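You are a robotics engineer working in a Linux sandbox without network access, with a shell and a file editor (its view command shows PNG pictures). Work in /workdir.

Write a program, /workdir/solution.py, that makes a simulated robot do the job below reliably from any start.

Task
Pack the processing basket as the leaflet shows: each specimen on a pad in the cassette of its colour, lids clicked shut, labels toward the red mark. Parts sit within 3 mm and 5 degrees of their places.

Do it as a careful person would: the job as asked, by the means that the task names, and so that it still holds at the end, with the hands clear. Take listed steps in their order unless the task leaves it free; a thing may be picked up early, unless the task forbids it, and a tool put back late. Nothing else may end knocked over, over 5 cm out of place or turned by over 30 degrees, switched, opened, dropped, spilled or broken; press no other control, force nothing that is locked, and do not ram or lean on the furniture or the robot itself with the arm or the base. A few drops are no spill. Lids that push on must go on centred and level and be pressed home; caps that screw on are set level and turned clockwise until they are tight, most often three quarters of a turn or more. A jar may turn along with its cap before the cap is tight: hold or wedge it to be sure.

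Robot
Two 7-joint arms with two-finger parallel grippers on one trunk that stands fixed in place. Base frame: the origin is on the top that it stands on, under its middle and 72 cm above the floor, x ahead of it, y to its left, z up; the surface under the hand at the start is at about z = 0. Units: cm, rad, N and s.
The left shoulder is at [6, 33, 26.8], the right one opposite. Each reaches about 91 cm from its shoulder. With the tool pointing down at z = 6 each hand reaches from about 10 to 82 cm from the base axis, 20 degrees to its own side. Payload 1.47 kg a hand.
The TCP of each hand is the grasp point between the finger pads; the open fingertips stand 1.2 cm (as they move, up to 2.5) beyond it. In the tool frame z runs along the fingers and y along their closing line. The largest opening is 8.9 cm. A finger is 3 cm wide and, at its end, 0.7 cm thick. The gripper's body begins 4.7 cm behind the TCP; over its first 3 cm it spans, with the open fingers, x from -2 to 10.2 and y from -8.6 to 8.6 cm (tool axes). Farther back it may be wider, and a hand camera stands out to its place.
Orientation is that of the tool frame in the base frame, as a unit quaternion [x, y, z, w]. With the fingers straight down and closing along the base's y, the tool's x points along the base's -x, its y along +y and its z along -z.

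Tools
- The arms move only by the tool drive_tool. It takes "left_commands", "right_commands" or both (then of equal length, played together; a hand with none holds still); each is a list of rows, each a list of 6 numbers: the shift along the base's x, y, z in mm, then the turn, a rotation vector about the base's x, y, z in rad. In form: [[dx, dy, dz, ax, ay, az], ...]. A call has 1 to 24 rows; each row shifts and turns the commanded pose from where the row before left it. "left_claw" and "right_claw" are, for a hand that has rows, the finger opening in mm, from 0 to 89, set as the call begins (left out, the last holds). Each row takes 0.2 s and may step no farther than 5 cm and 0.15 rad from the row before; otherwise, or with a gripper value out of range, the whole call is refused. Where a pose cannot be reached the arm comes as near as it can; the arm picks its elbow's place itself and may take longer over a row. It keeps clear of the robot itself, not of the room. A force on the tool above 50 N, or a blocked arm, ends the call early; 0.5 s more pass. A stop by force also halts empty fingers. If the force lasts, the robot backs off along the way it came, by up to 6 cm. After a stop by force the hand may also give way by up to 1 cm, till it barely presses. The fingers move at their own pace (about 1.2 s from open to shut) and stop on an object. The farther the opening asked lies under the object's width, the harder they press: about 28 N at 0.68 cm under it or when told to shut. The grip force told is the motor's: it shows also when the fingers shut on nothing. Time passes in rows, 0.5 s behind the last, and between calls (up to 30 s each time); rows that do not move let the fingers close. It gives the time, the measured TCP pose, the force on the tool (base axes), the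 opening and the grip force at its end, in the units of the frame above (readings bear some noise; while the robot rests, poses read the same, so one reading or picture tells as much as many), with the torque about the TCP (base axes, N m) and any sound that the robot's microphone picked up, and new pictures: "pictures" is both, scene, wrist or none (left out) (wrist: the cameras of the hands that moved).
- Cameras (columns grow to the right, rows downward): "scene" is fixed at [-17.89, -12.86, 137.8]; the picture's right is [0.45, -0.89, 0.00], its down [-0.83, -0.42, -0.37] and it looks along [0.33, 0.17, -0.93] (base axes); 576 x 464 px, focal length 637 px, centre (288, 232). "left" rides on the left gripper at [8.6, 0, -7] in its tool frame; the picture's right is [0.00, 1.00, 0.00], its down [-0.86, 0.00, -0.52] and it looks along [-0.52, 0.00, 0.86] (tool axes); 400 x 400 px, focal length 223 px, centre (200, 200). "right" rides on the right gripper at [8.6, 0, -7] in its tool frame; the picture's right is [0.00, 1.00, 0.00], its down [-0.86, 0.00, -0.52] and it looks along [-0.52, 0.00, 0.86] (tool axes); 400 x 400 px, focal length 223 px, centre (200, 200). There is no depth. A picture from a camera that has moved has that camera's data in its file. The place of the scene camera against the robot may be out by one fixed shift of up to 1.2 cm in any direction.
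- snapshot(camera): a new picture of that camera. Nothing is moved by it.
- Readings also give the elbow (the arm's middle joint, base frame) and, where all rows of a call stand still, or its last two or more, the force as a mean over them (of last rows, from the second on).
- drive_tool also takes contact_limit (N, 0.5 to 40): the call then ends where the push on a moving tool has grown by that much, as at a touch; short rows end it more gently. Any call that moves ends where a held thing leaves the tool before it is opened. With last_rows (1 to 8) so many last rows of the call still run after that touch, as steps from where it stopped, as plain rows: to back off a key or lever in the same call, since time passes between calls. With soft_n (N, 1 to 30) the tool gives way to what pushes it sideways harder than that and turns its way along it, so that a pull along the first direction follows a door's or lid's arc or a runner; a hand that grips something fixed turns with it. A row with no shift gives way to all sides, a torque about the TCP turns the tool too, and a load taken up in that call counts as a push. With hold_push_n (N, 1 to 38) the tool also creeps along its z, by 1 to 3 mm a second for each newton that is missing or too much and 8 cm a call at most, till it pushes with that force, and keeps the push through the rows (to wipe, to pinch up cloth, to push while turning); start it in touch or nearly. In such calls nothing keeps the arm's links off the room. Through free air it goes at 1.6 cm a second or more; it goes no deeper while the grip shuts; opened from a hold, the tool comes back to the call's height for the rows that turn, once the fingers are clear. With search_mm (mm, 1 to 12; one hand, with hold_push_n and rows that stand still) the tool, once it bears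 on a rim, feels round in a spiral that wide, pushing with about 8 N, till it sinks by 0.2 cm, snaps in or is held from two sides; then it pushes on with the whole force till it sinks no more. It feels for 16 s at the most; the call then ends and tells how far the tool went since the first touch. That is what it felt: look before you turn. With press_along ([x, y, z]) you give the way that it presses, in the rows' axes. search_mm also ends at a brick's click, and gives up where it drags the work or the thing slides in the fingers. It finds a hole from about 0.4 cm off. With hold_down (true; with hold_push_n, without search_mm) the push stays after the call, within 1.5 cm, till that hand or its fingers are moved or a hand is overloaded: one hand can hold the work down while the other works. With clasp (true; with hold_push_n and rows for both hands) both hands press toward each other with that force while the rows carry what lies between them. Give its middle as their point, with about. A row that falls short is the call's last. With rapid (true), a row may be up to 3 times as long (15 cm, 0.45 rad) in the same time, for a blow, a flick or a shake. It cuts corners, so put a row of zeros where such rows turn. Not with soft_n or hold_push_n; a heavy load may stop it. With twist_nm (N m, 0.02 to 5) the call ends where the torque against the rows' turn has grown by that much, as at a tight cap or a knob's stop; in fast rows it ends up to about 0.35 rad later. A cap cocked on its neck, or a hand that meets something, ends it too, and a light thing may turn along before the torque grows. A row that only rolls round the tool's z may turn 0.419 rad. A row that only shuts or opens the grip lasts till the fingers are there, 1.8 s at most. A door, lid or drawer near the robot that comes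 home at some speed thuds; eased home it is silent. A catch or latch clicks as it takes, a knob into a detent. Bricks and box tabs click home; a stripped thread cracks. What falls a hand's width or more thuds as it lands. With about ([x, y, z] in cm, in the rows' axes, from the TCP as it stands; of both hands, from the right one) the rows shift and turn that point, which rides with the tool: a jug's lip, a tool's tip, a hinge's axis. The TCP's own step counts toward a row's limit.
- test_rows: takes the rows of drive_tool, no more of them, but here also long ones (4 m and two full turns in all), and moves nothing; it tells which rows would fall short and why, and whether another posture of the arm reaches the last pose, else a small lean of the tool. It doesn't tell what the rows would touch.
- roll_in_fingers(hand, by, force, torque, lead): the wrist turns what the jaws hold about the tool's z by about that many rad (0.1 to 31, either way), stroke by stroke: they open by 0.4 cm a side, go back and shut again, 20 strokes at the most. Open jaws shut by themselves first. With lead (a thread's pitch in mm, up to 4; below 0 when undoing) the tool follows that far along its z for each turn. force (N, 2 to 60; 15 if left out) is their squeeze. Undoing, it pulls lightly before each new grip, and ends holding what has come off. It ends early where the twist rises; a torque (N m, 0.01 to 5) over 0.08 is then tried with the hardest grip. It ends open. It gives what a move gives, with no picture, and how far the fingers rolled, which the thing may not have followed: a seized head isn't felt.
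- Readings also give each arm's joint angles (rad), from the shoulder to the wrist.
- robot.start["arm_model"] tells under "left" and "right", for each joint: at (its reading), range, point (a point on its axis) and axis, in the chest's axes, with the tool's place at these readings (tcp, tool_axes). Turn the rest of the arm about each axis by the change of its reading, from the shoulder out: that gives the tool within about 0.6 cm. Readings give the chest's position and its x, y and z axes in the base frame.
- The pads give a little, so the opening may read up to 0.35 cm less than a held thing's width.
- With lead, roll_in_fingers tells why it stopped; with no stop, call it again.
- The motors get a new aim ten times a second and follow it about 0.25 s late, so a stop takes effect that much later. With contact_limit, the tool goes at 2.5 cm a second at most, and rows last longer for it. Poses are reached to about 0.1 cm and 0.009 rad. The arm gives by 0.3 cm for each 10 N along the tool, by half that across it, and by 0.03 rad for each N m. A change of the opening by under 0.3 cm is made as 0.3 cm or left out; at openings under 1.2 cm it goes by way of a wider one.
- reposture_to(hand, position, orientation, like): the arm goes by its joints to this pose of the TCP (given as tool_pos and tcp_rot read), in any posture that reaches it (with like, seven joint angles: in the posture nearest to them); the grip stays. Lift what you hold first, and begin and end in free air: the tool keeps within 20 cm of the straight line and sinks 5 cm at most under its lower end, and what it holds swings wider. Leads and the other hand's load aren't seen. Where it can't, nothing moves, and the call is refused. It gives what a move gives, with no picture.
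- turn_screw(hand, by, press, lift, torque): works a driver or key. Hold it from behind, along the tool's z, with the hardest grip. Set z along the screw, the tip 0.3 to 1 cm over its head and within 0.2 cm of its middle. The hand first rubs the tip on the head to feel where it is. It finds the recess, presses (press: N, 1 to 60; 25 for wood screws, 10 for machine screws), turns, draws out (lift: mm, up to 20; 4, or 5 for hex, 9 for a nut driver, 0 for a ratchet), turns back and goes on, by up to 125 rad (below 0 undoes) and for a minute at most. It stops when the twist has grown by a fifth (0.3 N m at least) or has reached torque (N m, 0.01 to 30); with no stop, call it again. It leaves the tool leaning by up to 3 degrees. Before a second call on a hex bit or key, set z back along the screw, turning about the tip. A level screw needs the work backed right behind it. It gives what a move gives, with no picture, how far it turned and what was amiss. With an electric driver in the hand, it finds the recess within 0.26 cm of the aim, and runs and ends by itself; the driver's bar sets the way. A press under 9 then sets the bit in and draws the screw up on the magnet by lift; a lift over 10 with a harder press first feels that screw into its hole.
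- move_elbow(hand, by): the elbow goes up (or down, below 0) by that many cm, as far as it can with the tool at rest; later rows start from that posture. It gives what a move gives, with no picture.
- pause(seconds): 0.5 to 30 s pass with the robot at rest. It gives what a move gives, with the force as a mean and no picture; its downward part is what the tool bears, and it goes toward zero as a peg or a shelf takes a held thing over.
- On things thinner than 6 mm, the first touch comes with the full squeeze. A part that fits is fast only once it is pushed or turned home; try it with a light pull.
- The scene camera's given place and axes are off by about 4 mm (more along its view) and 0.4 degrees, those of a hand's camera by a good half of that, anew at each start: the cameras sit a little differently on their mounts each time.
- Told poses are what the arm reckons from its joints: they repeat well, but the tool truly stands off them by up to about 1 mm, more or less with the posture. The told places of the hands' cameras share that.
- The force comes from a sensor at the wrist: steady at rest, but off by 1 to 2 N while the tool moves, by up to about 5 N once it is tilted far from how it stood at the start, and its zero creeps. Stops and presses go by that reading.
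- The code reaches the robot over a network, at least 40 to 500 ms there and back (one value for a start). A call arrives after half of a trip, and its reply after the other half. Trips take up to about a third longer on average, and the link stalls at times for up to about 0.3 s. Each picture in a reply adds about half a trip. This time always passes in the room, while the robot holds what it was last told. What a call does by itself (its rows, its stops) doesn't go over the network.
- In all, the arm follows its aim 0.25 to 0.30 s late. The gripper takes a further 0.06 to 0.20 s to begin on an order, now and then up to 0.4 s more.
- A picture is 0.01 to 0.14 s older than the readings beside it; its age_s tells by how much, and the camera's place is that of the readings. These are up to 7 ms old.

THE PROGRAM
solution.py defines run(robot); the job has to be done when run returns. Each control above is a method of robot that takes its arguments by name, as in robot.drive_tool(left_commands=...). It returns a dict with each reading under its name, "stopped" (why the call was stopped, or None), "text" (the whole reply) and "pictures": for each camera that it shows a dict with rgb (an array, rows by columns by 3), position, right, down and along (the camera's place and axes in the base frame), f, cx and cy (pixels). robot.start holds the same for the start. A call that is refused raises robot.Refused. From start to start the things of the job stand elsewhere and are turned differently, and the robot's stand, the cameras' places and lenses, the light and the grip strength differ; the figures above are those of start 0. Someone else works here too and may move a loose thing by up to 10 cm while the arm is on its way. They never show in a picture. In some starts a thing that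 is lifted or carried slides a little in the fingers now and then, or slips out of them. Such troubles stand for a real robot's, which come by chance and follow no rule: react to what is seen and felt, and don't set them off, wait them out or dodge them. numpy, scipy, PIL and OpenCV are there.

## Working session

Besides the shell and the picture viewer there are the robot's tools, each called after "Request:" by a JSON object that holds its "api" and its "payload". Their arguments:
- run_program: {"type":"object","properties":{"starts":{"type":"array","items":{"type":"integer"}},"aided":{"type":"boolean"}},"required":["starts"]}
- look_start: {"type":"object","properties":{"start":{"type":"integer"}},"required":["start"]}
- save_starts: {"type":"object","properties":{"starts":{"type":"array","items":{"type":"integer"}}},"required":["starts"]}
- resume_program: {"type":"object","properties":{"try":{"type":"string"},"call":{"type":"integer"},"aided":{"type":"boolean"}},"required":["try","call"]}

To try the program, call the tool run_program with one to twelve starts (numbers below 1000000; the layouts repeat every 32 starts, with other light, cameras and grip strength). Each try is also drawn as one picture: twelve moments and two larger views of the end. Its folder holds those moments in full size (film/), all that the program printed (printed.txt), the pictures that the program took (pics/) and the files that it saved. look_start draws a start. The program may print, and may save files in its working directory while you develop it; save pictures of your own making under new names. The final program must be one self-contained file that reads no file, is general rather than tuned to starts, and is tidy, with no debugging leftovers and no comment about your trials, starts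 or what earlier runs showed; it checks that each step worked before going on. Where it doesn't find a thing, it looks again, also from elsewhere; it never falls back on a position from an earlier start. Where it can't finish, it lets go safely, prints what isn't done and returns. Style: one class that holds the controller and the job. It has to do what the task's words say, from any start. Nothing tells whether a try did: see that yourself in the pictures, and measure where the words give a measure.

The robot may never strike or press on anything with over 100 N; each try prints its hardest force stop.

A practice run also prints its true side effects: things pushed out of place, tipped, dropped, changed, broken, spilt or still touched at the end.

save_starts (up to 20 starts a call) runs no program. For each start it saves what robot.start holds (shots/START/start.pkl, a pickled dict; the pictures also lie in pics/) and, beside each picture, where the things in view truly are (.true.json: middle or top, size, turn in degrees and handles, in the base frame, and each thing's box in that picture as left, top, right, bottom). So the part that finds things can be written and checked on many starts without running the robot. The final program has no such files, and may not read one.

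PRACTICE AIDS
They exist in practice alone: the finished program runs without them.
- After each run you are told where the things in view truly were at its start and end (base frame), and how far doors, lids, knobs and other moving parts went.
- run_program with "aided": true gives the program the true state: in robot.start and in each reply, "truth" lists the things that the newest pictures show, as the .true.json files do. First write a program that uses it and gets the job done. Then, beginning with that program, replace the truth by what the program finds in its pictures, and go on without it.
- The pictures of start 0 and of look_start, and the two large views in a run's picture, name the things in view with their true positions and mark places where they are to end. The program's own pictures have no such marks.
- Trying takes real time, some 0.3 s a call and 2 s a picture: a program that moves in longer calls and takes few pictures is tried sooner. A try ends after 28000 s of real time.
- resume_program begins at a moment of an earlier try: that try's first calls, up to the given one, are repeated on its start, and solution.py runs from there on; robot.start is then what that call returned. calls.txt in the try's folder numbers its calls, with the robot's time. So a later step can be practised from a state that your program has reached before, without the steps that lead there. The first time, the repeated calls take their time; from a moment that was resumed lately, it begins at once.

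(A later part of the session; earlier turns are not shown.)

Request:
{"api": "run_program", "payload": {"starts": [7], "aided": true}}

```text
start 7: the program ran to its end; ended at 389 s after 235 calls; force stops 1, the hardest at 55 N; side effects: none; picture: runs/010_start7/film.png
truly, at the start (base frame, cm): processing basket middle [23.6, 6.6, 3.9], turned -105.0 degrees; upper tier middle [42.7, 33.2, 1.7], turned -90.0 degrees; large cassette middle [32.2, 47.7, 1.3], turned -90.0 degrees; biopsy pad middle [20.9, -11.1, 1.3], turned -90.0 degrees; inked specimen middle [28.8, -27.0, 1.3], turned -90.0 degrees; large cassette middle [22.0, 28.2, 1.3], turned -90.0 degrees; biopsy pad middle [21.0, -19.1, 1.3], turned -90.0 degrees; inked specimen middle [28.7, -11.0, 1.3], turned -90.0 degrees; large cassette middle [21.9, 47.2, 1.3], turned -90.0 degrees; biopsy pad middle [21.0, -27.1, 1.3], turned -90.0 degrees; inked specimen middle [28.8, -35.0, 1.3], turned -90.0 degrees; large cassette middle [21.9, 37.7, 1.3], turned -90.0 degrees; biopsy pad middle [21.0, -35.1, 1.3], turned -90.0 degrees; inked specimen middle [28.8, -19.0, 1.3], turned -90.0 degrees; basket cover middle [32.4, 33.2, 1.8], turned -90.0 degrees; cassette lid middle [37.0, -11.0, 1.4], turned -90.0 degrees
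truly, at the end (base frame, cm): processing basket middle [23.6, 6.6, 3.9], turned -105.0 degrees; upper tier middle [42.7, 33.2, 1.7], turned -90.0 degrees; large cassette middle [32.2, 47.7, 1.3], turned -90.0 degrees; biopsy pad middle [20.9, -11.1, 1.3], turned -90.0 degrees; inked specimen middle [28.8, -27.0, 1.3], turned -90.0 degrees; large cassette middle [22.0, 28.2, 1.3], turned -90.0 degrees; biopsy pad middle [21.0, -19.1, 1.3], turned -90.0 degrees; inked specimen middle [28.7, -11.0, 1.3], turned -90.0 degrees; large cassette middle [21.9, 47.2, 1.3], turned -90.0 degrees; biopsy pad middle [21.0, -27.1, 1.3], turned -90.0 degrees; inked specimen middle [28.8, -35.0, 1.3], turned -90.0 degrees; large cassette middle [21.9, 37.7, 1.3], turned -90.0 degrees; biopsy pad middle [21.0, -35.1, 1.3], turned -90.0 degrees; inked specimen middle [28.8, -19.0, 1.3], turned -90.0 degrees; basket cover middle [32.4, 33.2, 1.8], turned -90.0 degrees; cassette lid middle [37.0, -11.0, 1.4], turned -90.0 degrees
  v51 basket True [23.68 6.67 -0.37 y-104.2 t0.1] err [ 0.08  0.06 -0.42] yaw 0.8 tilt 0 (211/211)
  mount left False [0. 0. 0.] [0. 0. 0.] [23.68 6.67 -0.37 y-104.2 t0.1] err [ 0.08  0.06 -0.42] yaw 0.8 tilt 0
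  v52 basket True [22.51 6.94 -0.36 y-104.4 t0.1] err [-1.09  0.34 -0.41] yaw 0.6 tilt 0 (197/218)
  v53 basket True [23.48 6.51 -0.32 y-104.3 t0.0] err [-0.12 -0.09 -0.37] yaw 0.7 tilt 0 (210/210)
  v54 basket True [24.60 6.29 -0.34 y-104.3 t0.1] err [ 1.01 -0.31 -0.39] yaw 0.7 tilt 0 (199/219)
  mount left False [0. 0. 0.] [0. 0. 0.] [24.60 6.29 -0.34 y-104.3 t0.1] err [ 1.01 -0.31 -0.39] yaw 0.7 tilt 0
  v55 basket True [23.43 6.72 -0.38 y-104.4 t0.0] err [-0.16  0.12 -0.43] yaw 0.6 tilt 0 (218/218)
  v56 basket True [23.48 6.51 -0.29 y-104.3 t0.1] err [-0.11 -0.09 -0.34] yaw 0.7 tilt 0 (207/207)
  v57 basket True [24.59 6.26 -0.36 y-104.3 t0.1] err [ 0.98 -0.34 -0.41] yaw 0.7 tilt 0 (188/220)
  v58 basket True [23.70 6.67 -0.35 y-104.3 t0.1] err [ 0.1   0.07 -0.4 ] yaw 0.7 tilt 0 (211/211)
  mount left False [0. 0. 0.] [0. 0. 0.] [23.70 6.67 -0.35 y-104.3 t0.1] err [ 0.1   0.07 -0.4 ] yaw 0.7 tilt 0
  v59 detect basket None 30 []
  v60 detect basket None 30 []
  v61 detect basket None 30 []
  #221 test left hand would fall short: row 3 (row 3: joint 1 at its end (1 is at the shoulder); short by 2.7 cm and 0.0 rad; no clear posture reaches the last po
  #224 repos left t 361.2 [27.98, 33.93, 13.03] F [0.1, -0.1, -0.2] w 8.89 0.0 q [-0.  -0.8 -0.   3.  -0.   1.  -0. ]   
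  #225 test left hand would fall short: row 4 (row 4: the arm is stretched; short by 0.8 cm and 0.0 rad; no clear posture reaches the last pose from here; it does
  #226 repos left t 366.1 [27.98, 33.84, 12.95] F [0.2, 0.2, 0.0] w 8.89 0.1 q [ 0.4 -0.2 -0.4  2.5  3.  -0.8 -3. ]   
  #227 test left hand would fall short: row 3, 4 (row 3: joint 1, 6 at its end (1 is at the shoulder); short by 3.8 cm and 0.0 rad; no clear posture reaches the l
  #228 repos left t 375.0 [27.99, 33.93, 13.0] F [0.2, 0.3, 0.1] w 8.89 0.0 q [-0.5 -0.2  0.4  2.5 -3.  -0.8  3. ]   
  #231 repos left t 381.3 [27.95, 33.91, 12.97] F [0.3, -0.2, -0.5] w 8.89 0.1 q [-0.  -0.8  0.   3.   0.   1.  -0. ]   
  #233 drive left t 385.0 [65.77, 34.84, 26.31] F [-4.6, -0.4, -1.7] w 8.89 0.1 q [-0.   0.4  0.   1.4  0.   1.3 -0. ]  stopped in row 14 (left hand): the force on the tool passed its limit at 55 N (the readings are from after the 
Not finished: the left hand was stopped on its way
calls 235 views 62 real 693
```

```bash
cd /workdir && head -30 runs/010_start7/printed.txt | cut -c1-200; ls runs/010_start7 runs/010_start7/film; ls runs/010_start7/pics | head -5; tail -5 runs/010_start7/calls.txt | cut -c1-200
```

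```text
  v0 detect basket None 30 ['[24.52 6.10 -0.39 y75.8 t0.7]']
  v1 basket True [23.77 6.62 0.01 y75.3 t0.2] err [ 0.17  0.02 -0.04] yaw 0.3 tilt 0 (203/203)
  v2 basket True [23.66 6.73 -0.01 y75.4 t0.2] err [ 0.07  0.12 -0.06] yaw 0.4 tilt 0 (210/210)
  v3 basket True [23.56 6.61 -0.02 y75.3 t0.1] err [-0.03  0.01 -0.07] yaw 0.3 tilt 0 (205/205)
  v4 basket True [23.68 6.50 -0.01 y75.3 t0.0] err [ 0.08 -0.1  -0.06] yaw 0.3 tilt 0 (207/207)
  mount right True [0.06 0.02 0.01] [-0.43  2.18  1.15] [23.67 6.61 0.00 y75.3 t0.0] err [ 0.07  0.01 -0.05] yaw 0.3 tilt 0
  v5 basket True [22.57 6.88 -0.39 y-104.3 t0.1] err [-1.02  0.28 -0.44] yaw 0.7 tilt 0 (198/219)
  v6 basket True [23.51 6.44 -0.34 y-104.2 t0.1] err [-0.09 -0.16 -0.39] yaw 0.8 tilt 0 (210/210)
  v7 basket True [24.62 6.22 -0.35 y-104.3 t0.1] err [ 1.02 -0.38 -0.4 ] yaw 0.7 tilt 0 (200/218)
  mount left False [0. 0. 0.] [0. 0. 0.] [24.62 6.22 -0.35 y-104.3 t0.1] err [ 1.02 -0.38 -0.4 ] yaw 0.7 tilt 0
  v8 basket True [23.48 6.62 -0.39 y-104.3 t0.0] err [-0.11  0.02 -0.44] yaw 0.7 tilt 0 (218/218)
  v9 basket True [23.51 6.43 -0.34 y-104.2 t0.1] err [-0.09 -0.17 -0.39] yaw 0.8 tilt 0 (208/208)
  v10 basket True [24.59 6.23 -0.35 y-104.3 t0.2] err [ 0.98 -0.37 -0.4 ] yaw 0.7 tilt 0 (189/218)
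  v11 basket True [23.67 6.61 -0.35 y-104.2 t0.0] err [ 0.07  0.01 -0.4 ] yaw 0.8 tilt 0 (209/209)
  mount left False [0. 0. 0.] [0. 0. 0.] [23.67 6.61 -0.35 y-104.2 t0.0] err [ 0.07  0.01 -0.4 ] yaw 0.8 tilt 0
  v12 basket True [22.57 6.87 -0.38 y-104.2 t0.1] err [-1.03  0.27 -0.43] yaw 0.8 tilt 0 (198/218)
  v13 basket True [23.52 6.44 -0.35 y-104.3 t0.1] err [-0.08 -0.15 -0.4 ] yaw 0.7 tilt 0 (210/210)
  v14 basket True [24.61 6.21 -0.37 y-104.3 t0.1] err [ 1.01 -0.38 -0.42] yaw 0.7 tilt 0 (199/218)
  mount left False [0. 0. 0.] [0. 0. 0.] [24.61 6.21 -0.37 y-104.3 t0.1] err [ 1.01 -0.38 -0.42] yaw 0.7 tilt 0
  v15 basket True [23.48 6.64 -0.38 y-104.3 t0.1] err [-0.11  0.05 -0.43] yaw 0.7 tilt 0 (218/218)
  v16 basket True [23.52 6.44 -0.35 y-104.2 t0.1] err [-0.08 -0.16 -0.4 ] yaw 0.8 tilt 0 (208/208)
  v17 basket True [24.62 6.20 -0.34 y-104.3 t0.2] err [ 1.01 -0.39 -0.39] yaw 0.7 tilt 0 (191/218)
  v18 basket True [23.66 6.63 -0.37 y-104.3 t0.1] err [ 0.06  0.02 -0.42] yaw 0.7 tilt 0 (210/210)
  mount left False [0. 0. 0.] [0. 0. 0.] [23.66 6.63 -0.37 y-104.3 t0.1] err [ 0.06  0.02 -0.42] yaw 0.7 tilt 0
  v19 detect basket None 30 ['[23.56 6.39 -0.36 y75.6 t0.4]']
  v20 basket True [23.67 6.64 0.02 y75.3 t0.1] err [ 0.07  0.03 -0.03] yaw 0.3 tilt 0 (205/205)
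  v21 basket True [23.67 6.61 0.03 y75.3 t0.2] err [ 0.07 -0.   -0.02] yaw 0.3 tilt 0 (207/207)
  v22 basket True [23.68 6.60 0.01 y75.3 t0.1] err [ 0.09 -0.01 -0.04] yaw 0.3 tilt 0 (206/206)
  v23 basket True [23.69 6.65 -0.02 y75.3 t0.1] err [ 0.1   0.04 -0.07] yaw 0.3 tilt 0 (207/207)
  mount right True [ 0.05 -0.    0.01] [-0.53  2.23  1.2 ] [23.68 6.62 0.00 y75.3 t0.0] err [ 0.08  0.02 -0.05] yaw 0.3 tilt 0
runs/010_start7:
calls.txt
film
film.png
pics
printed.txt
solution.py
views.pkl

runs/010_start7/film:
00_0s.png
01_18s.png
02_50s.png
03_66s.png
04_93s.png
05_112s.png
06_150s.png
07_179s.png
08_229s.png
09_271s.png
10_342s.png
11_389s.png
000_left.json
000_left.png
000_right.json
000_right.png
000_scene.json
231 381.3 s reposture_to
232 381.6 s test_rows
233 385.0 s drive_tool
234 385.3 s test_rows
235 388.4 s drive_tool
```

View /workdir/runs/010_start7/film.png

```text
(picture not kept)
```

```bash
cd /workdir; ls -la . dev runs 2>/dev/null | head -100; wc -l dev/main.py dev/debug.py
```

```text
.:
total 84
drwxr-xr-x  7 agent agent  4096 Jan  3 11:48 .
drwxr-xr-x 22 root  root   4096 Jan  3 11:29 ..
drwxr-xr-x  3 agent agent  4096 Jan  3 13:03 dev
drwxr-xr-x  2 agent agent  4096 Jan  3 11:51 pics
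drwxr-xr-x 10 agent agent  4096 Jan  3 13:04 runs
drwxr-xr-x 34 agent agent  4096 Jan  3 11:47 shots
-rw-r--r--  1 agent agent 53915 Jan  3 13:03 solution.py
drwxr-xr-x  3 agent agent  4096 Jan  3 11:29 start0

dev:
total 156
drwxr-xr-x 3 agent agent  4096 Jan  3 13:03 .
drwxr-xr-x 7 agent agent  4096 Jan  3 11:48 ..
-rw-r--r-- 1 agent agent  4715 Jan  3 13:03 debug.py
-rw-r--r-- 1 agent agent  1102 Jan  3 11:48 e1.py
-rw-r--r-- 1 agent agent  2080 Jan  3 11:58 e2.py
-rw-r--r-- 1 agent agent  1788 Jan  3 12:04 e3.py
-rw-r--r-- 1 agent agent  1534 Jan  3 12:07 e4.py
-rw-r--r-- 1 agent agent  2244 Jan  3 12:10 e5.py
-rw-r--r-- 1 agent agent  3343 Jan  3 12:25 e6.py
-rw-r--r-- 1 agent agent  4543 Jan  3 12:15 geo.py
-rw-r--r-- 1 agent agent  1273 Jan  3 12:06 kin.py
-rw-r--r-- 1 agent agent   810 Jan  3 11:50 leaf.py
drwxr-xr-x 2 agent agent  4096 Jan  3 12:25 m
-rw-r--r-- 1 agent agent 49200 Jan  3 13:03 main.py
-rw-r--r-- 1 agent agent   574 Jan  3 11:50 mont.py
-rw-r--r-- 1 agent agent  6910 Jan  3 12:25 motion.py
-rw-r--r-- 1 agent agent  2791 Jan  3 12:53 tv1.py
-rw-r--r-- 1 agent agent   710 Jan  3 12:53 tv2.py
-rw-r--r-- 1 agent agent   740 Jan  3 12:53 tv3.py
-rw-r--r-- 1 agent agent 12329 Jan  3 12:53 vision.py
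-rw-r--r-- 1 agent agent  2369 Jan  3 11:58 xlib.py

runs:
total 40
drwxr-xr-x 10 agent agent 4096 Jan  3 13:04 .
drwxr-xr-x  7 agent agent 4096 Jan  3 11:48 ..
drwxr-xr-x  3 agent agent 4096 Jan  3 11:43 002_start1
drwxr-xr-x  4 agent agent 4096 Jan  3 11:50 004_start0
drwxr-xr-x  4 agent agent 4096 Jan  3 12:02 005_start7
drwxr-xr-x  4 agent agent 4096 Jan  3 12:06 006_start7
drwxr-xr-x  4 agent agent 4096 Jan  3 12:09 007_start7
drwxr-xr-x  4 agent agent 4096 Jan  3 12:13 008_start7
drwxr-xr-x  4 agent agent 4096 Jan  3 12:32 009_start7
drwxr-xr-x  4 agent agent 4096 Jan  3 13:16 010_start7
  940 dev/main.py
   66 dev/debug.py
 1006 total
```

```bash
cd /workdir; sed -n 1,520p dev/main.py
```

```text
"""Packs the processing basket: two tiers of cassettes, each with pad, specimen and lid, then the cover.

Lengths are in cm, angles in rad. A pose is a 4x4 matrix; a part's frame lies in the middle of its underside.
"""
from types import SimpleNamespace as Record

import cv2
import numpy as np
from numpy.linalg import inv, norm
from scipy.optimize import least_squares
from scipy.spatial.transform import Rotation


def frame(shift=(0, 0, 0), turn=(0, 0, 0)):
    pose = np.eye(4)
    pose[:3, :3] = cv2.Rodrigues(np.array(turn, float))[0]
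    pose[:3, 3] = shift
    return pose


def upright(x, y, z, yaw=0.0):
    return frame((x, y, z), (0, 0, yaw))


def raised(pose, dz):
    return upright(0, 0, dz) @ pose


def at_height(pose, z):
    return raised(pose, z - pose[2, 3])


def carry(pose, points):
    return np.asarray(points) @ pose[:3, :3].T + pose[:3, 3]


def turn_of(pose):
    return Rotation.from_matrix(pose[:3, :3]).as_rotvec()


def yaw_of(pose):
    return np.arctan2(-pose[0, 1], pose[1, 1])


def tilt_of(pose):
    return np.arccos(min(1.0, abs(pose[2, 2])))


def apart(a, b):
    return norm(a[:2, 3] - b[:2, 3])


def wrap(angle, period=2 * np.pi):
    return (angle + period / 2) % period - period / 2


def finger_tip(opening):
    """How far the fingertips stand beyond the TCP: the fingers swing on 5.5 cm links."""
    return np.sqrt(5.5 ** 2 - (opening / 2 - 0.89) ** 2) - 3.0


def mirrored(*boxes):
    """Boxes (x0, x1, y0, y1, z0, z1) with their mirror images in x and y."""
    return sorted({(*sorted((a * x0, a * x1)), *sorted((b * y0, b * y1)), z0, z1)
                   for x0, x1, y0, y1, z0, z1 in boxes for a in (1, -1) for b in (1, -1)})


def holes(z):
    return [(side * (1.8 + 0.95 * i), 0.95 * j, z, 0.185, 0.185)
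            for side in (-1, 1) for i in range(8) for j in range(-3, 4)]


def slots(y, z):
    return [(0.4 * i - 1.8, y + 1.8 * j, z, 0.075, 0.65) for i in range(10) for j in (-1, 0, 1)]


def rack(z):
    """Floor, walls and ribs of a tier whose floor lies at z."""
    return mirrored((-9.4, 9.4, -4.15, 4.15, z - 0.3, z - 0.02), (-9.4, 9.4, 3.85, 4.15, z, z + 2.25),
                    (9.1, 9.4, -4.15, 4.15, z, z + 2.25), (1.1, 1.4, 2.65, 3.85, z, z + 1.3),
                    (6.8, 7.1, 2.65, 3.85, z, z + 1.3))


def shape(size, solids, marks=(), hull=(), cell=0.2, step=6, period=np.pi):
    """solids hide what lies behind them, marks are dark (x, y, z, half x, half y), hull gives the coloured outline;
    cell and step (degrees) set the grain of the coarse search, period is the turn after which it fits again."""
    return Record(size=np.array(size), solids=np.array(solids), marks=np.reshape(marks, (-1, 5)),
                  hull=np.reshape(hull, (-1, 3)), cell=cell, step=np.radians(step), period=period)


SHAPES = {
    'basket': shape((18.8, 8.3, 4.0), rack(1.8) + mirrored((-0.35, 0.35, 2.35, 3.05, 1.8, 7.7)), holes(1.8),
                    cell=0.95 / 8, step=2),
    'tier': shape((18.8, 8.3, 2.6), rack(0.3), holes(0.3), cell=0.95 / 8, step=2),
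    'cover': shape((18.8, 8.3, 2.8), [(-9.4, 9.4, -4.15, 4.15, 0, 0.28), (-2, 2, -0.65, 0.65, 0.3, 2.8)], holes(0.3),
                   cell=0.95 / 8, step=2),
    'cassette': shape((5.2, 7.5, 1.7),
                      [(2.3, 2.6, -2.45, 3.75, 0, 1.7), (-2.6, -2.3, -2.45, 3.75, 0, 1.7),
                       (-2.6, 2.6, 3.45, 3.75, 0, 1.7), (-2.6, 2.6, -2.45, -2.15, 0, 1.7),
                       (-2.6, 2.6, -3.1, -2.45, 0, 1.0), (-2.6, 2.6, -3.75, 3.75, 0, 0.18)], slots(0.65, 0.2),
                      [(x, y, z) for x in (-2.6, 2.6)
                       for y, z in ((3.75, 0), (3.75, 1.7), (-2.45, 1.7), (-3.75, 0.35), (-3.75, 0))],
                      period=2 * np.pi),
    'lid': shape((5.2, 6.2, 0.6), [(-2.6, 2.6, -3.1, 3.1, 0.2, 0.58)], slots(0, 0.63), cell=0.1, step=3),
    'pad': shape((4.4, 5.4, 0.4), [(-2.2, 2.2, -2.7, 2.7, 0, 0.4)],
                 hull=[(x, y, z) for x in (-2.2, 2.2) for y in (-2.7, 2.7) for z in (0.12, 0.4)]),
    'specimen': shape((3.8, 3.8, 0.7), [(-1.7, 1.7, -1.7, 1.7, 0, 0.7)],
                      hull=[(1.87 * np.cos(a), 1.87 * np.sin(a), z) for a in np.arange(24) * np.pi / 12
                            for z in (0, 0.7)], step=360, period=2 * np.pi),
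}

# Hue (typical, from, to) and least saturation.
COLOURS = {'orange': (24, 8, 36, 0.5), 'yellow': (48, 36, 72, 0.45), 'green': (135, 95, 168, 0.22),
           'teal': (191, 170, 203, 0.3), 'blue': (214, 203, 240, 0.28), 'red': (358, 335, 372, 0.4)}

# across: the tool's yaw on the part; tips: fingertip height over its underside; room: extra opening to come down
# with; squeeze: opening asked under its width; rests: heights of the table, a tray and the part's own stand.
GRIPS = {
    'cassette': Record(across=np.pi / 2, width=5.2, tips=0.7, room=0.7, squeeze=0.7, rests=(0, 0.4)),
    'pad': Record(across=np.pi / 2, width=4.4, tips=0.15, room=1.0, squeeze=0.5, rests=(0, 0.4, 1.1)),
    'specimen': Record(across=np.pi / 2, width=3.8, tips=0.25, room=1.2, squeeze=0.35, rests=(0, 0.4, 0.9)),
    'lid': Record(across=np.pi / 2, width=5.2, tips=0.3, room=1.0, squeeze=0.7, rests=(0, 0.4, 1.1)),
    'tier': Record(across=0, width=8.3, tips=1.1, room=0.6, squeeze=0.7, rests=(0, 0.4)),
    'cover': Record(across=0, width=1.3, tips=1.1, room=1.4, squeeze=0.7, rests=(0, 0.4)),
}

# The leaflet: floor height and cassette colours (at -x and +x, the red mark being at -y) of each tier.
TIERS = ((1.8, ('yellow', 'green')), (4.3, ('blue', 'orange')))
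SEAT_X, CAVITY_Y, TIER_Z, COVER_Z = 4.1, 0.65, 4.0, 6.6

HANDS = ('left', 'right')
DOWN = frame(turn=(0, np.pi, 0))
TRAVEL_Z = 12.0
LEVEL = (1.0, 1.0, 0.06, 0.004, 0.004, 0.1)  # slack of a fit for what stands level at a known height
LOOSE = (1.0, 1.0, 0.6, 0.1, 0.1, 0.1)


def part(kind, colour=None, pose=np.eye(4)):
    return Record(kind=kind, colour=colour, shape=SHAPES[kind], pose=pose)


class Setback(Exception):
    """A step did not work."""


class BasketPacker:
    def __init__(self, robot):
        self.robot = robot
        self.state = dict(robot.start)
        self.arms = robot.start['arm_model']
        self.aim = {hand: self.tool(hand) for hand in HANDS}
        self.mount = {hand: np.eye(4) for hand in HANDS}
        self.parked = set()
        self.held = None                # the part in the fingers; its pose is in the tool frame
        self.basket = None
        self.packed = [part('basket')]  # poses in the basket's frame, from the bottom up
        self.sightings = []             # loose parts as last seen
        self.stations_used = 0
        self.tray_yaw = 0.0

    # ------------------------------------------------------------------ kinematics

    def tool(self, hand):
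        return frame(self.state[hand + '_tool_pos'], Rotation.from_quat(self.state[hand + '_tcp_rot']).as_rotvec())

    def joints(self, hand):
        return np.array(self.state[hand + '_joint angles'])

    def polar(self, hand, pose):
        """Distance and bearing of a pose from the hand's shoulder."""
        x, y = pose[:2, 3] - self.arms[hand]['point'][0][:2]
        return np.hypot(x, y), np.arctan2(y, x)

    def outward(self, hand, distance, bearing, z):
        """The tool pointing down at a place about the shoulder, its camera away from it."""
        x, y, _ = self.arms[hand]['point'][0]
        return upright(x, y, z, bearing) @ upright(distance, 0, 0, np.pi) @ DOWN

    def twist(self, hand, pose):
        return wrap(yaw_of(pose) - self.polar(hand, pose)[1] - np.pi)

    def roll_sense(self, hand):
        arm = self.arms[hand]
        return -np.sign(np.dot(arm['axis'][6], arm['tool_axes'][2]))

    def forward(self, hand, joints):
        arm = self.arms[hand]
        link, points, axes = frame(self.state['chest position']), [], []
        for point, axis, angle in zip(arm['point'], arm['axis'], joints - arm['at']):
            points.append(carry(link, point))
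            axes.append(link[:3, :3] @ axis)
            link = link @ frame(point, np.multiply(axis, angle)) @ frame(np.negative(point))
        tool = frame(arm['tcp'])
        tool[:3, :3] = np.transpose(arm['tool_axes'])
        return link @ tool, np.array(points), np.array(axes)

    def inverse(self, hand, pose, joints):
        low, high = np.transpose(self.arms[hand]['range'])
        joints = np.clip(joints, low, high)
        for _ in range(40):
            tool, points, axes = self.forward(hand, joints)
            error = np.r_[(pose - tool)[:3, 3] / 30, turn_of(pose @ inv(tool))]
            if abs(error).max() < 2e-3:
                return joints
            jacobian = np.c_[np.cross(axes, tool[:3, 3] - points) / 30, axes].T
            for _ in range(2):
                step = jacobian.T @ np.linalg.solve(jacobian @ jacobian.T + 1e-4 * np.eye(6), error)
                jacobian = jacobian * ~((joints <= low) & (step < 0) | (joints >= high) & (step > 0))
            joints = np.clip(joints + step * min(1, 0.5 / abs(step).max()), low, high)
        return None

    def postures(self, hand, pose):
        """Joint angles for a pose: the usual posture first, then those with the wrist turned over,
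        which reach closer to the shoulder."""
        sense, twist = self.roll_sense(hand), self.twist(hand, pose)
        first = -sense * self.polar(hand, pose)[1]
        seeds = [(first, 0, 0, 2.3, 0, 0.8, sense * twist)]
        seeds += [(first, 0, 0, 2.4, side * 2.9, -0.8, sense * twist - side * np.pi) for side in (1, -1)]
        return [joints for joints in (self.inverse(hand, pose, seed) for seed in seeds) if joints is not None]

    def strain(self, hand, pose):
        """How awkward a low pose is for this hand."""
        distance = self.polar(hand, pose)[0]
        twist = abs(self.twist(hand, pose)) / np.pi
        return twist ** 2 * (6 if distance < 20 else 1) + max(0, distance - 45) / 10 + max(0, 13 - distance)

    # ------------------------------------------------------------------ motion

    @staticmethod
    def between(start, goal, turn=None, step=4.0, swing=0.14):
        """Poses along a straight line; turn picks the way round the vertical."""
        if turn is None:
            turn = wrap(yaw_of(goal) - yaw_of(start))
        shift, lean = (goal - start)[:3, 3], turn_of(upright(0, 0, 0, -turn) @ goal @ inv(start))
        count = max(1, int(np.ceil(max(norm(shift) / step, (abs(turn) + norm(lean)) / swing))))
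        return [upright(*(start[:3, 3] + shift * k), turn * k) @ frame(turn=lean * k) @ frame(turn=turn_of(start))
                for k in np.arange(1, count + 1) / count]

    def rows(self, hand, path):
        return [np.r_[(b - a)[:3, 3] * 10, turn_of(b @ inv(a))].tolist() for a, b in zip([self.aim[hand]] + path, path)]

    def drive(self, hand, path, **options):
        """Plays the poses; False if the move ended early."""
        for first in range(0, len(path), 24):
            piece = path[first:first + 24]
            self.state.update(heard=None)
            self.state.update(self.robot.drive_tool(**{hand + '_commands': self.rows(hand, piece)}, **options))
            self.parked.discard(hand)
            whole = not self.state['stopped'] and 'short' not in self.state['text']
            self.aim[hand] = piece[-1] if whole and 'hold_push_n' not in options else self.tool(hand)
            self.check_hold(hand)
            if not whole:
                return False
        return True

    def move(self, hand, goal, step=4.0):
        if not self.drive(hand, self.between(self.aim[hand], goal, step=step) + [goal]):
            raise Setback(f'the {hand} hand was stopped on its way')

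    def feel(self, hand, goal, step=0.15):
        """Moves slowly to the goal; True if something is touched before."""
        return not self.drive(hand, self.between(self.aim[hand], goal, step=step), contact_limit=3)

    def set_opening(self, hand, opening):
        self.drive(hand, [self.aim[hand]], **{hand + '_claw': min(89.0, opening * 10)})

    def route(self, hand, goal, turn, **grain):
        """Up to the travelling height, across without closing in on the shoulder, and down."""
        start = self.aim[hand]
        up, over = (at_height(pose, max(TRAVEL_Z, pose[2, 3])) for pose in (start, goal))
        path = self.between(start, up, **grain) if up[2, 3] > start[2, 3] + 0.1 else []
        least = min(self.polar(hand, start)[0], self.polar(hand, goal)[0], 24)
        for pose in self.between(up, over, turn, **grain):
            distance, bearing = self.polar(hand, pose)
            path.append(frame(max(0, least - distance) * np.array([np.cos(bearing), np.sin(bearing), 0])) @ pose)
        return path + (self.between(over, goal, **grain) if over[2, 3] > goal[2, 3] + 0.1 else [])

    def reachable(self, hand, path):
        return 'fall short' not in self.robot.test_rows(**{hand + '_commands': self.rows(hand, path)})['text']

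    def go_straight(self, hand, goal, then=()):
        """Goes there in the present posture, if it also serves for the poses that follow."""
        start = self.aim[hand]
        short = wrap(yaw_of(goal) - yaw_of(start))
        sweep = self.polar(hand, goal)[1] - self.polar(hand, start)[1]
        for turn in (short, short - np.copysign(2 * np.pi, short)):
            if abs(self.joints(hand)[6] + self.roll_sense(hand) * (turn - sweep)) > 3.2:
                continue
            if self.reachable(hand, self.route(hand, goal, turn, step=14, swing=0.6) + list(then)):
                if not self.drive(hand, self.route(hand, goal, turn, step=3.5) + [goal]):
                    raise Setback(f'the {hand} hand was stopped on its way')
                return True
        return False

    def travel(self, hand, goal, then=(), onward=0.0):
        """Goes to the goal, changing the arm's posture near its shoulder if need be; onward is the twist wanted later."""
        distance, bearing = self.polar(hand, goal)
        turned_over = abs(self.joints(hand)[4]) > 1.7 and self.joints(hand)[5] < 0
        if not (turned_over and distance > 21 and not self.held) and self.go_straight(hand, goal, then):
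            return True
        gate = self.outward(hand, 22, min((distance, bearing), self.polar(hand, self.aim[hand]))[1], 13)
        if not self.go_straight(hand, gate):
            self.go_straight(hand, frame((gate - self.aim[hand])[:3, 3]) @ self.aim[hand])
        postures = self.postures(hand, gate)
        if distance < 18.5:
            postures.sort(key=lambda q: abs(q[6] + self.roll_sense(hand) * onward) + 9 * (abs(q[4]) < 1.7))
        for joints in postures:
            try:
                self.state.update(self.robot.reposture_to(
                    hand=hand, position=gate[:3, 3].tolist(), like=joints.tolist(),
                    orientation=Rotation.from_matrix(gate[:3, :3]).as_quat().tolist()))
            except self.robot.Refused:
                continue
            self.aim[hand] = self.tool(hand) if self.state['stopped'] else gate
            self.check_hold(hand)
            if self.go_straight(hand, goal, then):
                return True
        return False

    def park(self, hand):
        if hand not in self.parked:
            self.travel(hand, self.outward(hand, 26, 0.15 if hand == 'left' else -0.15, 30))
            self.parked.add(hand)

    def make_way(self, hand):
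        self.park(HANDS[hand == 'left'])

    # ------------------------------------------------------------------ pictures

    def look(self, hand):
        """A white-balanced picture of the hand's camera, with maps of its dark marks and its colours."""
        picture = self.robot.snapshot(camera=hand)['pictures'][hand]
        rgb = picture['rgb'].astype('f4') + 1
        level = rgb.mean(2)
        rgb /= np.median((rgb / level[..., None])[(level > 45) & (level < 235)], 0)
        rgb = cv2.GaussianBlur(rgb, (0, 0), 0.5)
        grey = rgb.mean(2)
        band = cv2.GaussianBlur(grey, (0, 0), 3) - grey
        dark = band / np.sqrt(cv2.GaussianBlur(band ** 2, (0, 0), 5) + (2 + 0.03 * grey) ** 2)
        maps = {'grey': grey, 'dark': np.clip(dark, -1.5, 1.5)}
        hue, saturation, value = cv2.split(cv2.cvtColor(cv2.GaussianBlur(rgb, (0, 0), 0.6), cv2.COLOR_RGB2HSV))
        for name, (_, low, high, least) in COLOURS.items():
            maps[name] = ((hue - low) % 360 < high - low) * (value > 22) * np.clip((saturation - least) * 10 + 0.5, 0, 1)
        axes = np.transpose([picture['right'], picture['down'], picture['along']])
        told = frame(picture['position'], Rotation.from_matrix(axes).as_rotvec())
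        lens = np.array([[picture['f'], 0, picture['cx'] - 0.5], [0, picture['f'], picture['cy'] - 0.5], [0, 0, 1]])
        half, tip = self.state[hand + '_width'] / 2, finger_tip(self.state[hand + '_width'])
        gripper = mirrored((-1.5, 1.5, half - 0.1, half + 1.1, tip - 5, tip), (-2, 2, half + 0.4, 8, -6, tip - 3.2))
        return Record(rgb=rgb, maps=maps, told=told, eye=told @ self.mount[hand], lens=lens, tool=self.tool(hand),
                      gripper=np.array(gripper + [(-2, 6.8, -9, 9, -9, -6.6)]))

    @staticmethod
    def project(view, points):
        seen = carry(inv(view.eye), points) @ view.lens.T
        return seen[..., :2] / np.maximum(seen[..., 2:], 1e-3)

    def sample(self, view, image, points):
        pixels = self.project(view, points).astype('f4').reshape(len(points), -1, 2)
        return cv2.remap(image, pixels, None, cv2.INTER_LINEAR).reshape(points.shape[:-1])

    def visible(self, view, points, parts):
        """Which points lie in the picture, hidden neither by the parts nor by the gripper."""
        pixels = self.project(view, points)
        seen = ((pixels > 3) & (pixels < np.array(view.rgb.shape[1::-1]) - 4)).all(1)
        for pose, boxes in [(p.pose, p.shape.solids) for p in parts] + [(view.tool, view.gripper)]:
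            start = carry(inv(pose), points)
            ray = carry(inv(pose), view.eye[:3, 3]) - start + 1e-9
            crossings = (boxes.reshape(-1, 1, 3, 2) - start[..., None]) / ray[..., None]
            enter, leave = crossings.min(3).max(2), crossings.max(3).min(2)
            seen &= ~((enter < leave) & (leave > 0.004) & (enter < 1)).any(0)
        return seen

    @staticmethod
    def placed(parts, pose):
        return [Record(**{**vars(p), 'pose': pose @ p.pose}) for p in parts]

    @staticmethod
    def template(parts):
        """The look of a stack of parts from above: weights on the picture's maps, each at its height."""
        cell = parts[0].shape.cell
        nx, ny = np.ceil((parts[0].shape.size[:2] / 2 + 0.9) / cell).astype(int)
        grid = np.dstack(np.meshgrid(np.arange(-nx, nx + 1) * cell, np.arange(-ny, ny + 1) * cell, 0))
        open_above, layers = np.ones(grid.shape[:2], bool), {}
        for p in reversed(parts):
            x, y, _ = np.moveaxis(carry(inv(p.pose), grid + [0, 0, p.pose[2, 3]]), 2, 0)
            length, breadth, height = p.shape.size
            ring = p.kind == 'specimen'
            outside = np.hypot(x, y) - length / 2 if ring else np.maximum(abs(x) - length / 2, abs(y) - breadth / 2)
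            if len(p.shape.marks) and cell < 0.15:
                ink = sum(np.clip((hx - abs(x - mx)) / cell + 0.5, 0, 1) * np.clip((hy - abs(y - my)) / cell + 0.5, 0, 1)
                          for mx, my, _, hx, hy in p.shape.marks)
                plate = open_above & (outside < (0 if p.kind == 'lid' else -0.4))
                if (ink * plate).sum() > 1:
                    key = 'dark', round(p.pose[2, 3] + p.shape.marks[0, 2], 1)
                    layers[key] = layers.get(key, 0) + (ink - ink[plate].mean()) * plate
            inside = open_above & (outside < 0) & (outside > (-0.45 if ring else -9))
            if p.colour and inside.sum() * cell ** 2 > 3:
                around = (outside > 0.3) & (outside < 0.9) | (outside < -0.7) & ring
                key = p.colour, round(p.pose[2, 3] + 0.7 * height, 1)
                layers[key] = layers.get(key, 0) + (inside / inside.sum() - around / around.sum()) * 4 / cell ** 2
            open_above &= outside > 0
        total = sum(weights[weights > 0].sum() for weights in layers.values())
        return [(name, z, (weights / total).astype('f4')) for (name, z), weights in layers.items()]

    def search(self, view, parts, guess, radius, spread, count=1):
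        """The best (score, pose) matches within radius and spread (rad) of the guess, in its plane."""
        base, layers = parts[0].shape, self.template(parts)
        cell, gap = base.cell, 0.8 * base.size[:2].min()
        reach = int(radius / cell)
        ny, nx = np.array(layers[0][2].shape) // 2 + reach
        matches = []
        for turn in np.arange(-int(spread / base.step), int(spread / base.step) + 1) * base.step:
            pose, scores = guess @ upright(0, 0, 0, turn), 0
            camera = view.lens @ (inv(view.eye) @ pose)[:3]
            for name, z, weights in layers:
                homography = camera @ [[cell, 0, -nx * cell], [0, cell, -ny * cell], [0, 0, z], [0, 0, 1]]
                flat = cv2.warpPerspective(view.maps[name], homography, (2 * nx + 1, 2 * ny + 1),
                                           flags=cv2.INTER_LINEAR | cv2.WARP_INVERSE_MAP)
                scores = scores + cv2.matchTemplate(flat, weights, cv2.TM_CCORR)
            for _ in range(count):
                _, score, _, (u, v) = cv2.minMaxLoc(scores)
                matches.append((score, pose @ upright((u - reach) * cell, (v - reach) * cell, 0)))
                cv2.circle(scores, (u, v), int(gap / cell), -9, -1)
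        best = []
        for score, pose in sorted(matches, key=lambda match: -match[0]):
            if len(best) < count and all(apart(pose, other) > gap for _, other in best):
                best.append((score, pose))
        return best

    @staticmethod
    def tint(colour, against=None):
        """Weights on red, green and blue that show a colour and ignore grey and the colour against which it lies."""
        def chroma(name):
            rgb = cv2.cvtColor(np.float32([[[COLOURS[name][0], 1, 1]]]), cv2.COLOR_HSV2RGB)[0, 0]
            return (rgb - rgb.mean()) / norm(rgb - rgb.mean())
        weights = chroma(colour)
        if against:
            weights = weights - max(0, weights @ chroma(against)) * chroma(against)
        return weights / (weights @ chroma(colour))

    def outline(self, view, p):
        """Points on a part's outline as the camera sees it, with the directions across and along it."""
        corners = carry(p.pose, p.shape.hull)
        ring = corners[cv2.convexHull(self.project(view, corners).astype('f4'), returnPoints=False)[:, 0]]
        points, along = [], []
        for a, b in zip(ring, np.roll(ring, -1, 0)):
            count = int(norm(b - a) / 0.42)
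            points += [a + (b - a) * (k + 0.5) / count for k in range(count)]
            along += [(b - a) / norm(b - a)] * count
        points, along = np.reshape(points, (-1, 3)), np.reshape(along, (-1, 3))
        across = np.cross(along, points - view.eye[:3, 3])
        across *= (np.sign(((points - corners.mean(0)) * across).sum(1)) / norm(across, axis=1))[:, None]
        return points, across, 0.12 * along

    def probe(self, view, image, points, across, along, half, span):
        """Scans across marks of a given half width, or across outlines (half = 0).

        Each row holds the expected point, the pixel where it was found, the picture's direction across it and a weight.
        """
        offsets = np.linspace(-span, span, 21)

        def profile(shift):
            lines = points[:, None] + across[:, None] * (offsets + shift)[:, None]
            return self.sample(view, image, lines[:, :, None] + along[:, None, None] * [[-1], [0], [1]]).mean(2)

        if half:
            light = profile(half + 0.07) + profile(-half - 0.07)
            contrast = (light - profile(half - 0.07) - profile(0.07 - half)) / (light.mean(1, keepdims=True) + 10)
        else:
            inner = profile(-0.06)
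            contrast = (inner - profile(0.06)) / (abs(np.percentile(inner, 75)) + 15)
        peak = contrast.argmax(1).clip(1, len(offsets) - 2)
        before, top, after = (contrast[np.arange(len(points)), peak + k] for k in (-1, 0, 1))
        nudge = np.clip((after - before) / (4 * top - 2 * before - 2 * after + 1e-6), -1, 1)
        found = points + across * (offsets[peak] + nudge * span / 10)[:, None]
        pixels = self.project(view, found)
        tangent = self.project(view, found + 0.1 * along) - pixels
        weight = (top >= np.maximum(before, after)) * (top > 0.05) * np.clip(top / max(np.median(top), 0.1), 0, 1)
        return np.c_[points, pixels, tangent[:, ::-1] * [1, -1] / norm(tangent, axis=1)[:, None], weight]

    def measure(self, view, parts, span, around, against):
        """Probes the parts' visible marks; the outline serves where there are none, and for a wide span."""
        rows = [np.zeros((0, 8))]
        for p in parts:
            marks = p.shape.marks
            if len(marks) and (span < 0.3 or not p.colour):
                points = carry(p.pose, marks[:, :3])
                for axis in (0, 1):
                    half, across = marks[0, 3 + axis], p.pose[None, :3, axis]
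                    along = p.pose[None, :3, 1 - axis] * marks[0, 4 - axis] / 2
                    seen = np.all([self.visible(view, points + side * across * (half + 0.08), parts + around)
                                   for side in (1, -1)], 0)
                    if seen.any():
                        rows.append(self.probe(view, view.maps['grey'], points[seen], across, along, half,
                                               min(span, 2.5 * half)))
            elif len(parts) == 1:
                points, across, along = self.outline(view, p)
                seen = self.visible(view, points + 0.05 * across, around)
                if seen.any():
                    rows.append(self.probe(view, view.rgb @ self.tint(p.colour, against), points[seen], across[seen],
                                           along[seen], 0, span))
        return np.vstack(rows)

    def fit(self, views, parts, pose, slack, around=(), against=None):
        """Refines a pose by robust least squares; slack is how far it may shift and turn in its own axes.

        The result has the pose, and the count and share of the probes that agree with it.
        """
        rough = parts[0].kind == 'specimen'
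        noise, slack = (1.5 if rough else 0.3), np.r_[slack, 0.03 if rough else 1e-5]
        start, change = pose, np.zeros(7)
        for span in (0.5, 0.35, 0.2, 0.2) if parts[0].colour else (0.28, 0.2):
            found = [self.measure(view, self.placed(parts, pose), span, list(around), against) for view in views]
            local = [carry(inv(pose), rows[:, :3]) for rows in found]
            weight = np.concatenate([rows[:, 7] for rows in found])

            def errors(x):
                moved = start @ frame(x[:3], x[3:6]) @ np.diag([1 + x[6], 1 + x[6], 1, 1])
                return np.concatenate([((self.project(view, carry(moved, points)) - rows[:, 3:5]) * rows[:, 5:7]).sum(1)
                                       for view, points, rows in zip(views, local, found)])
```

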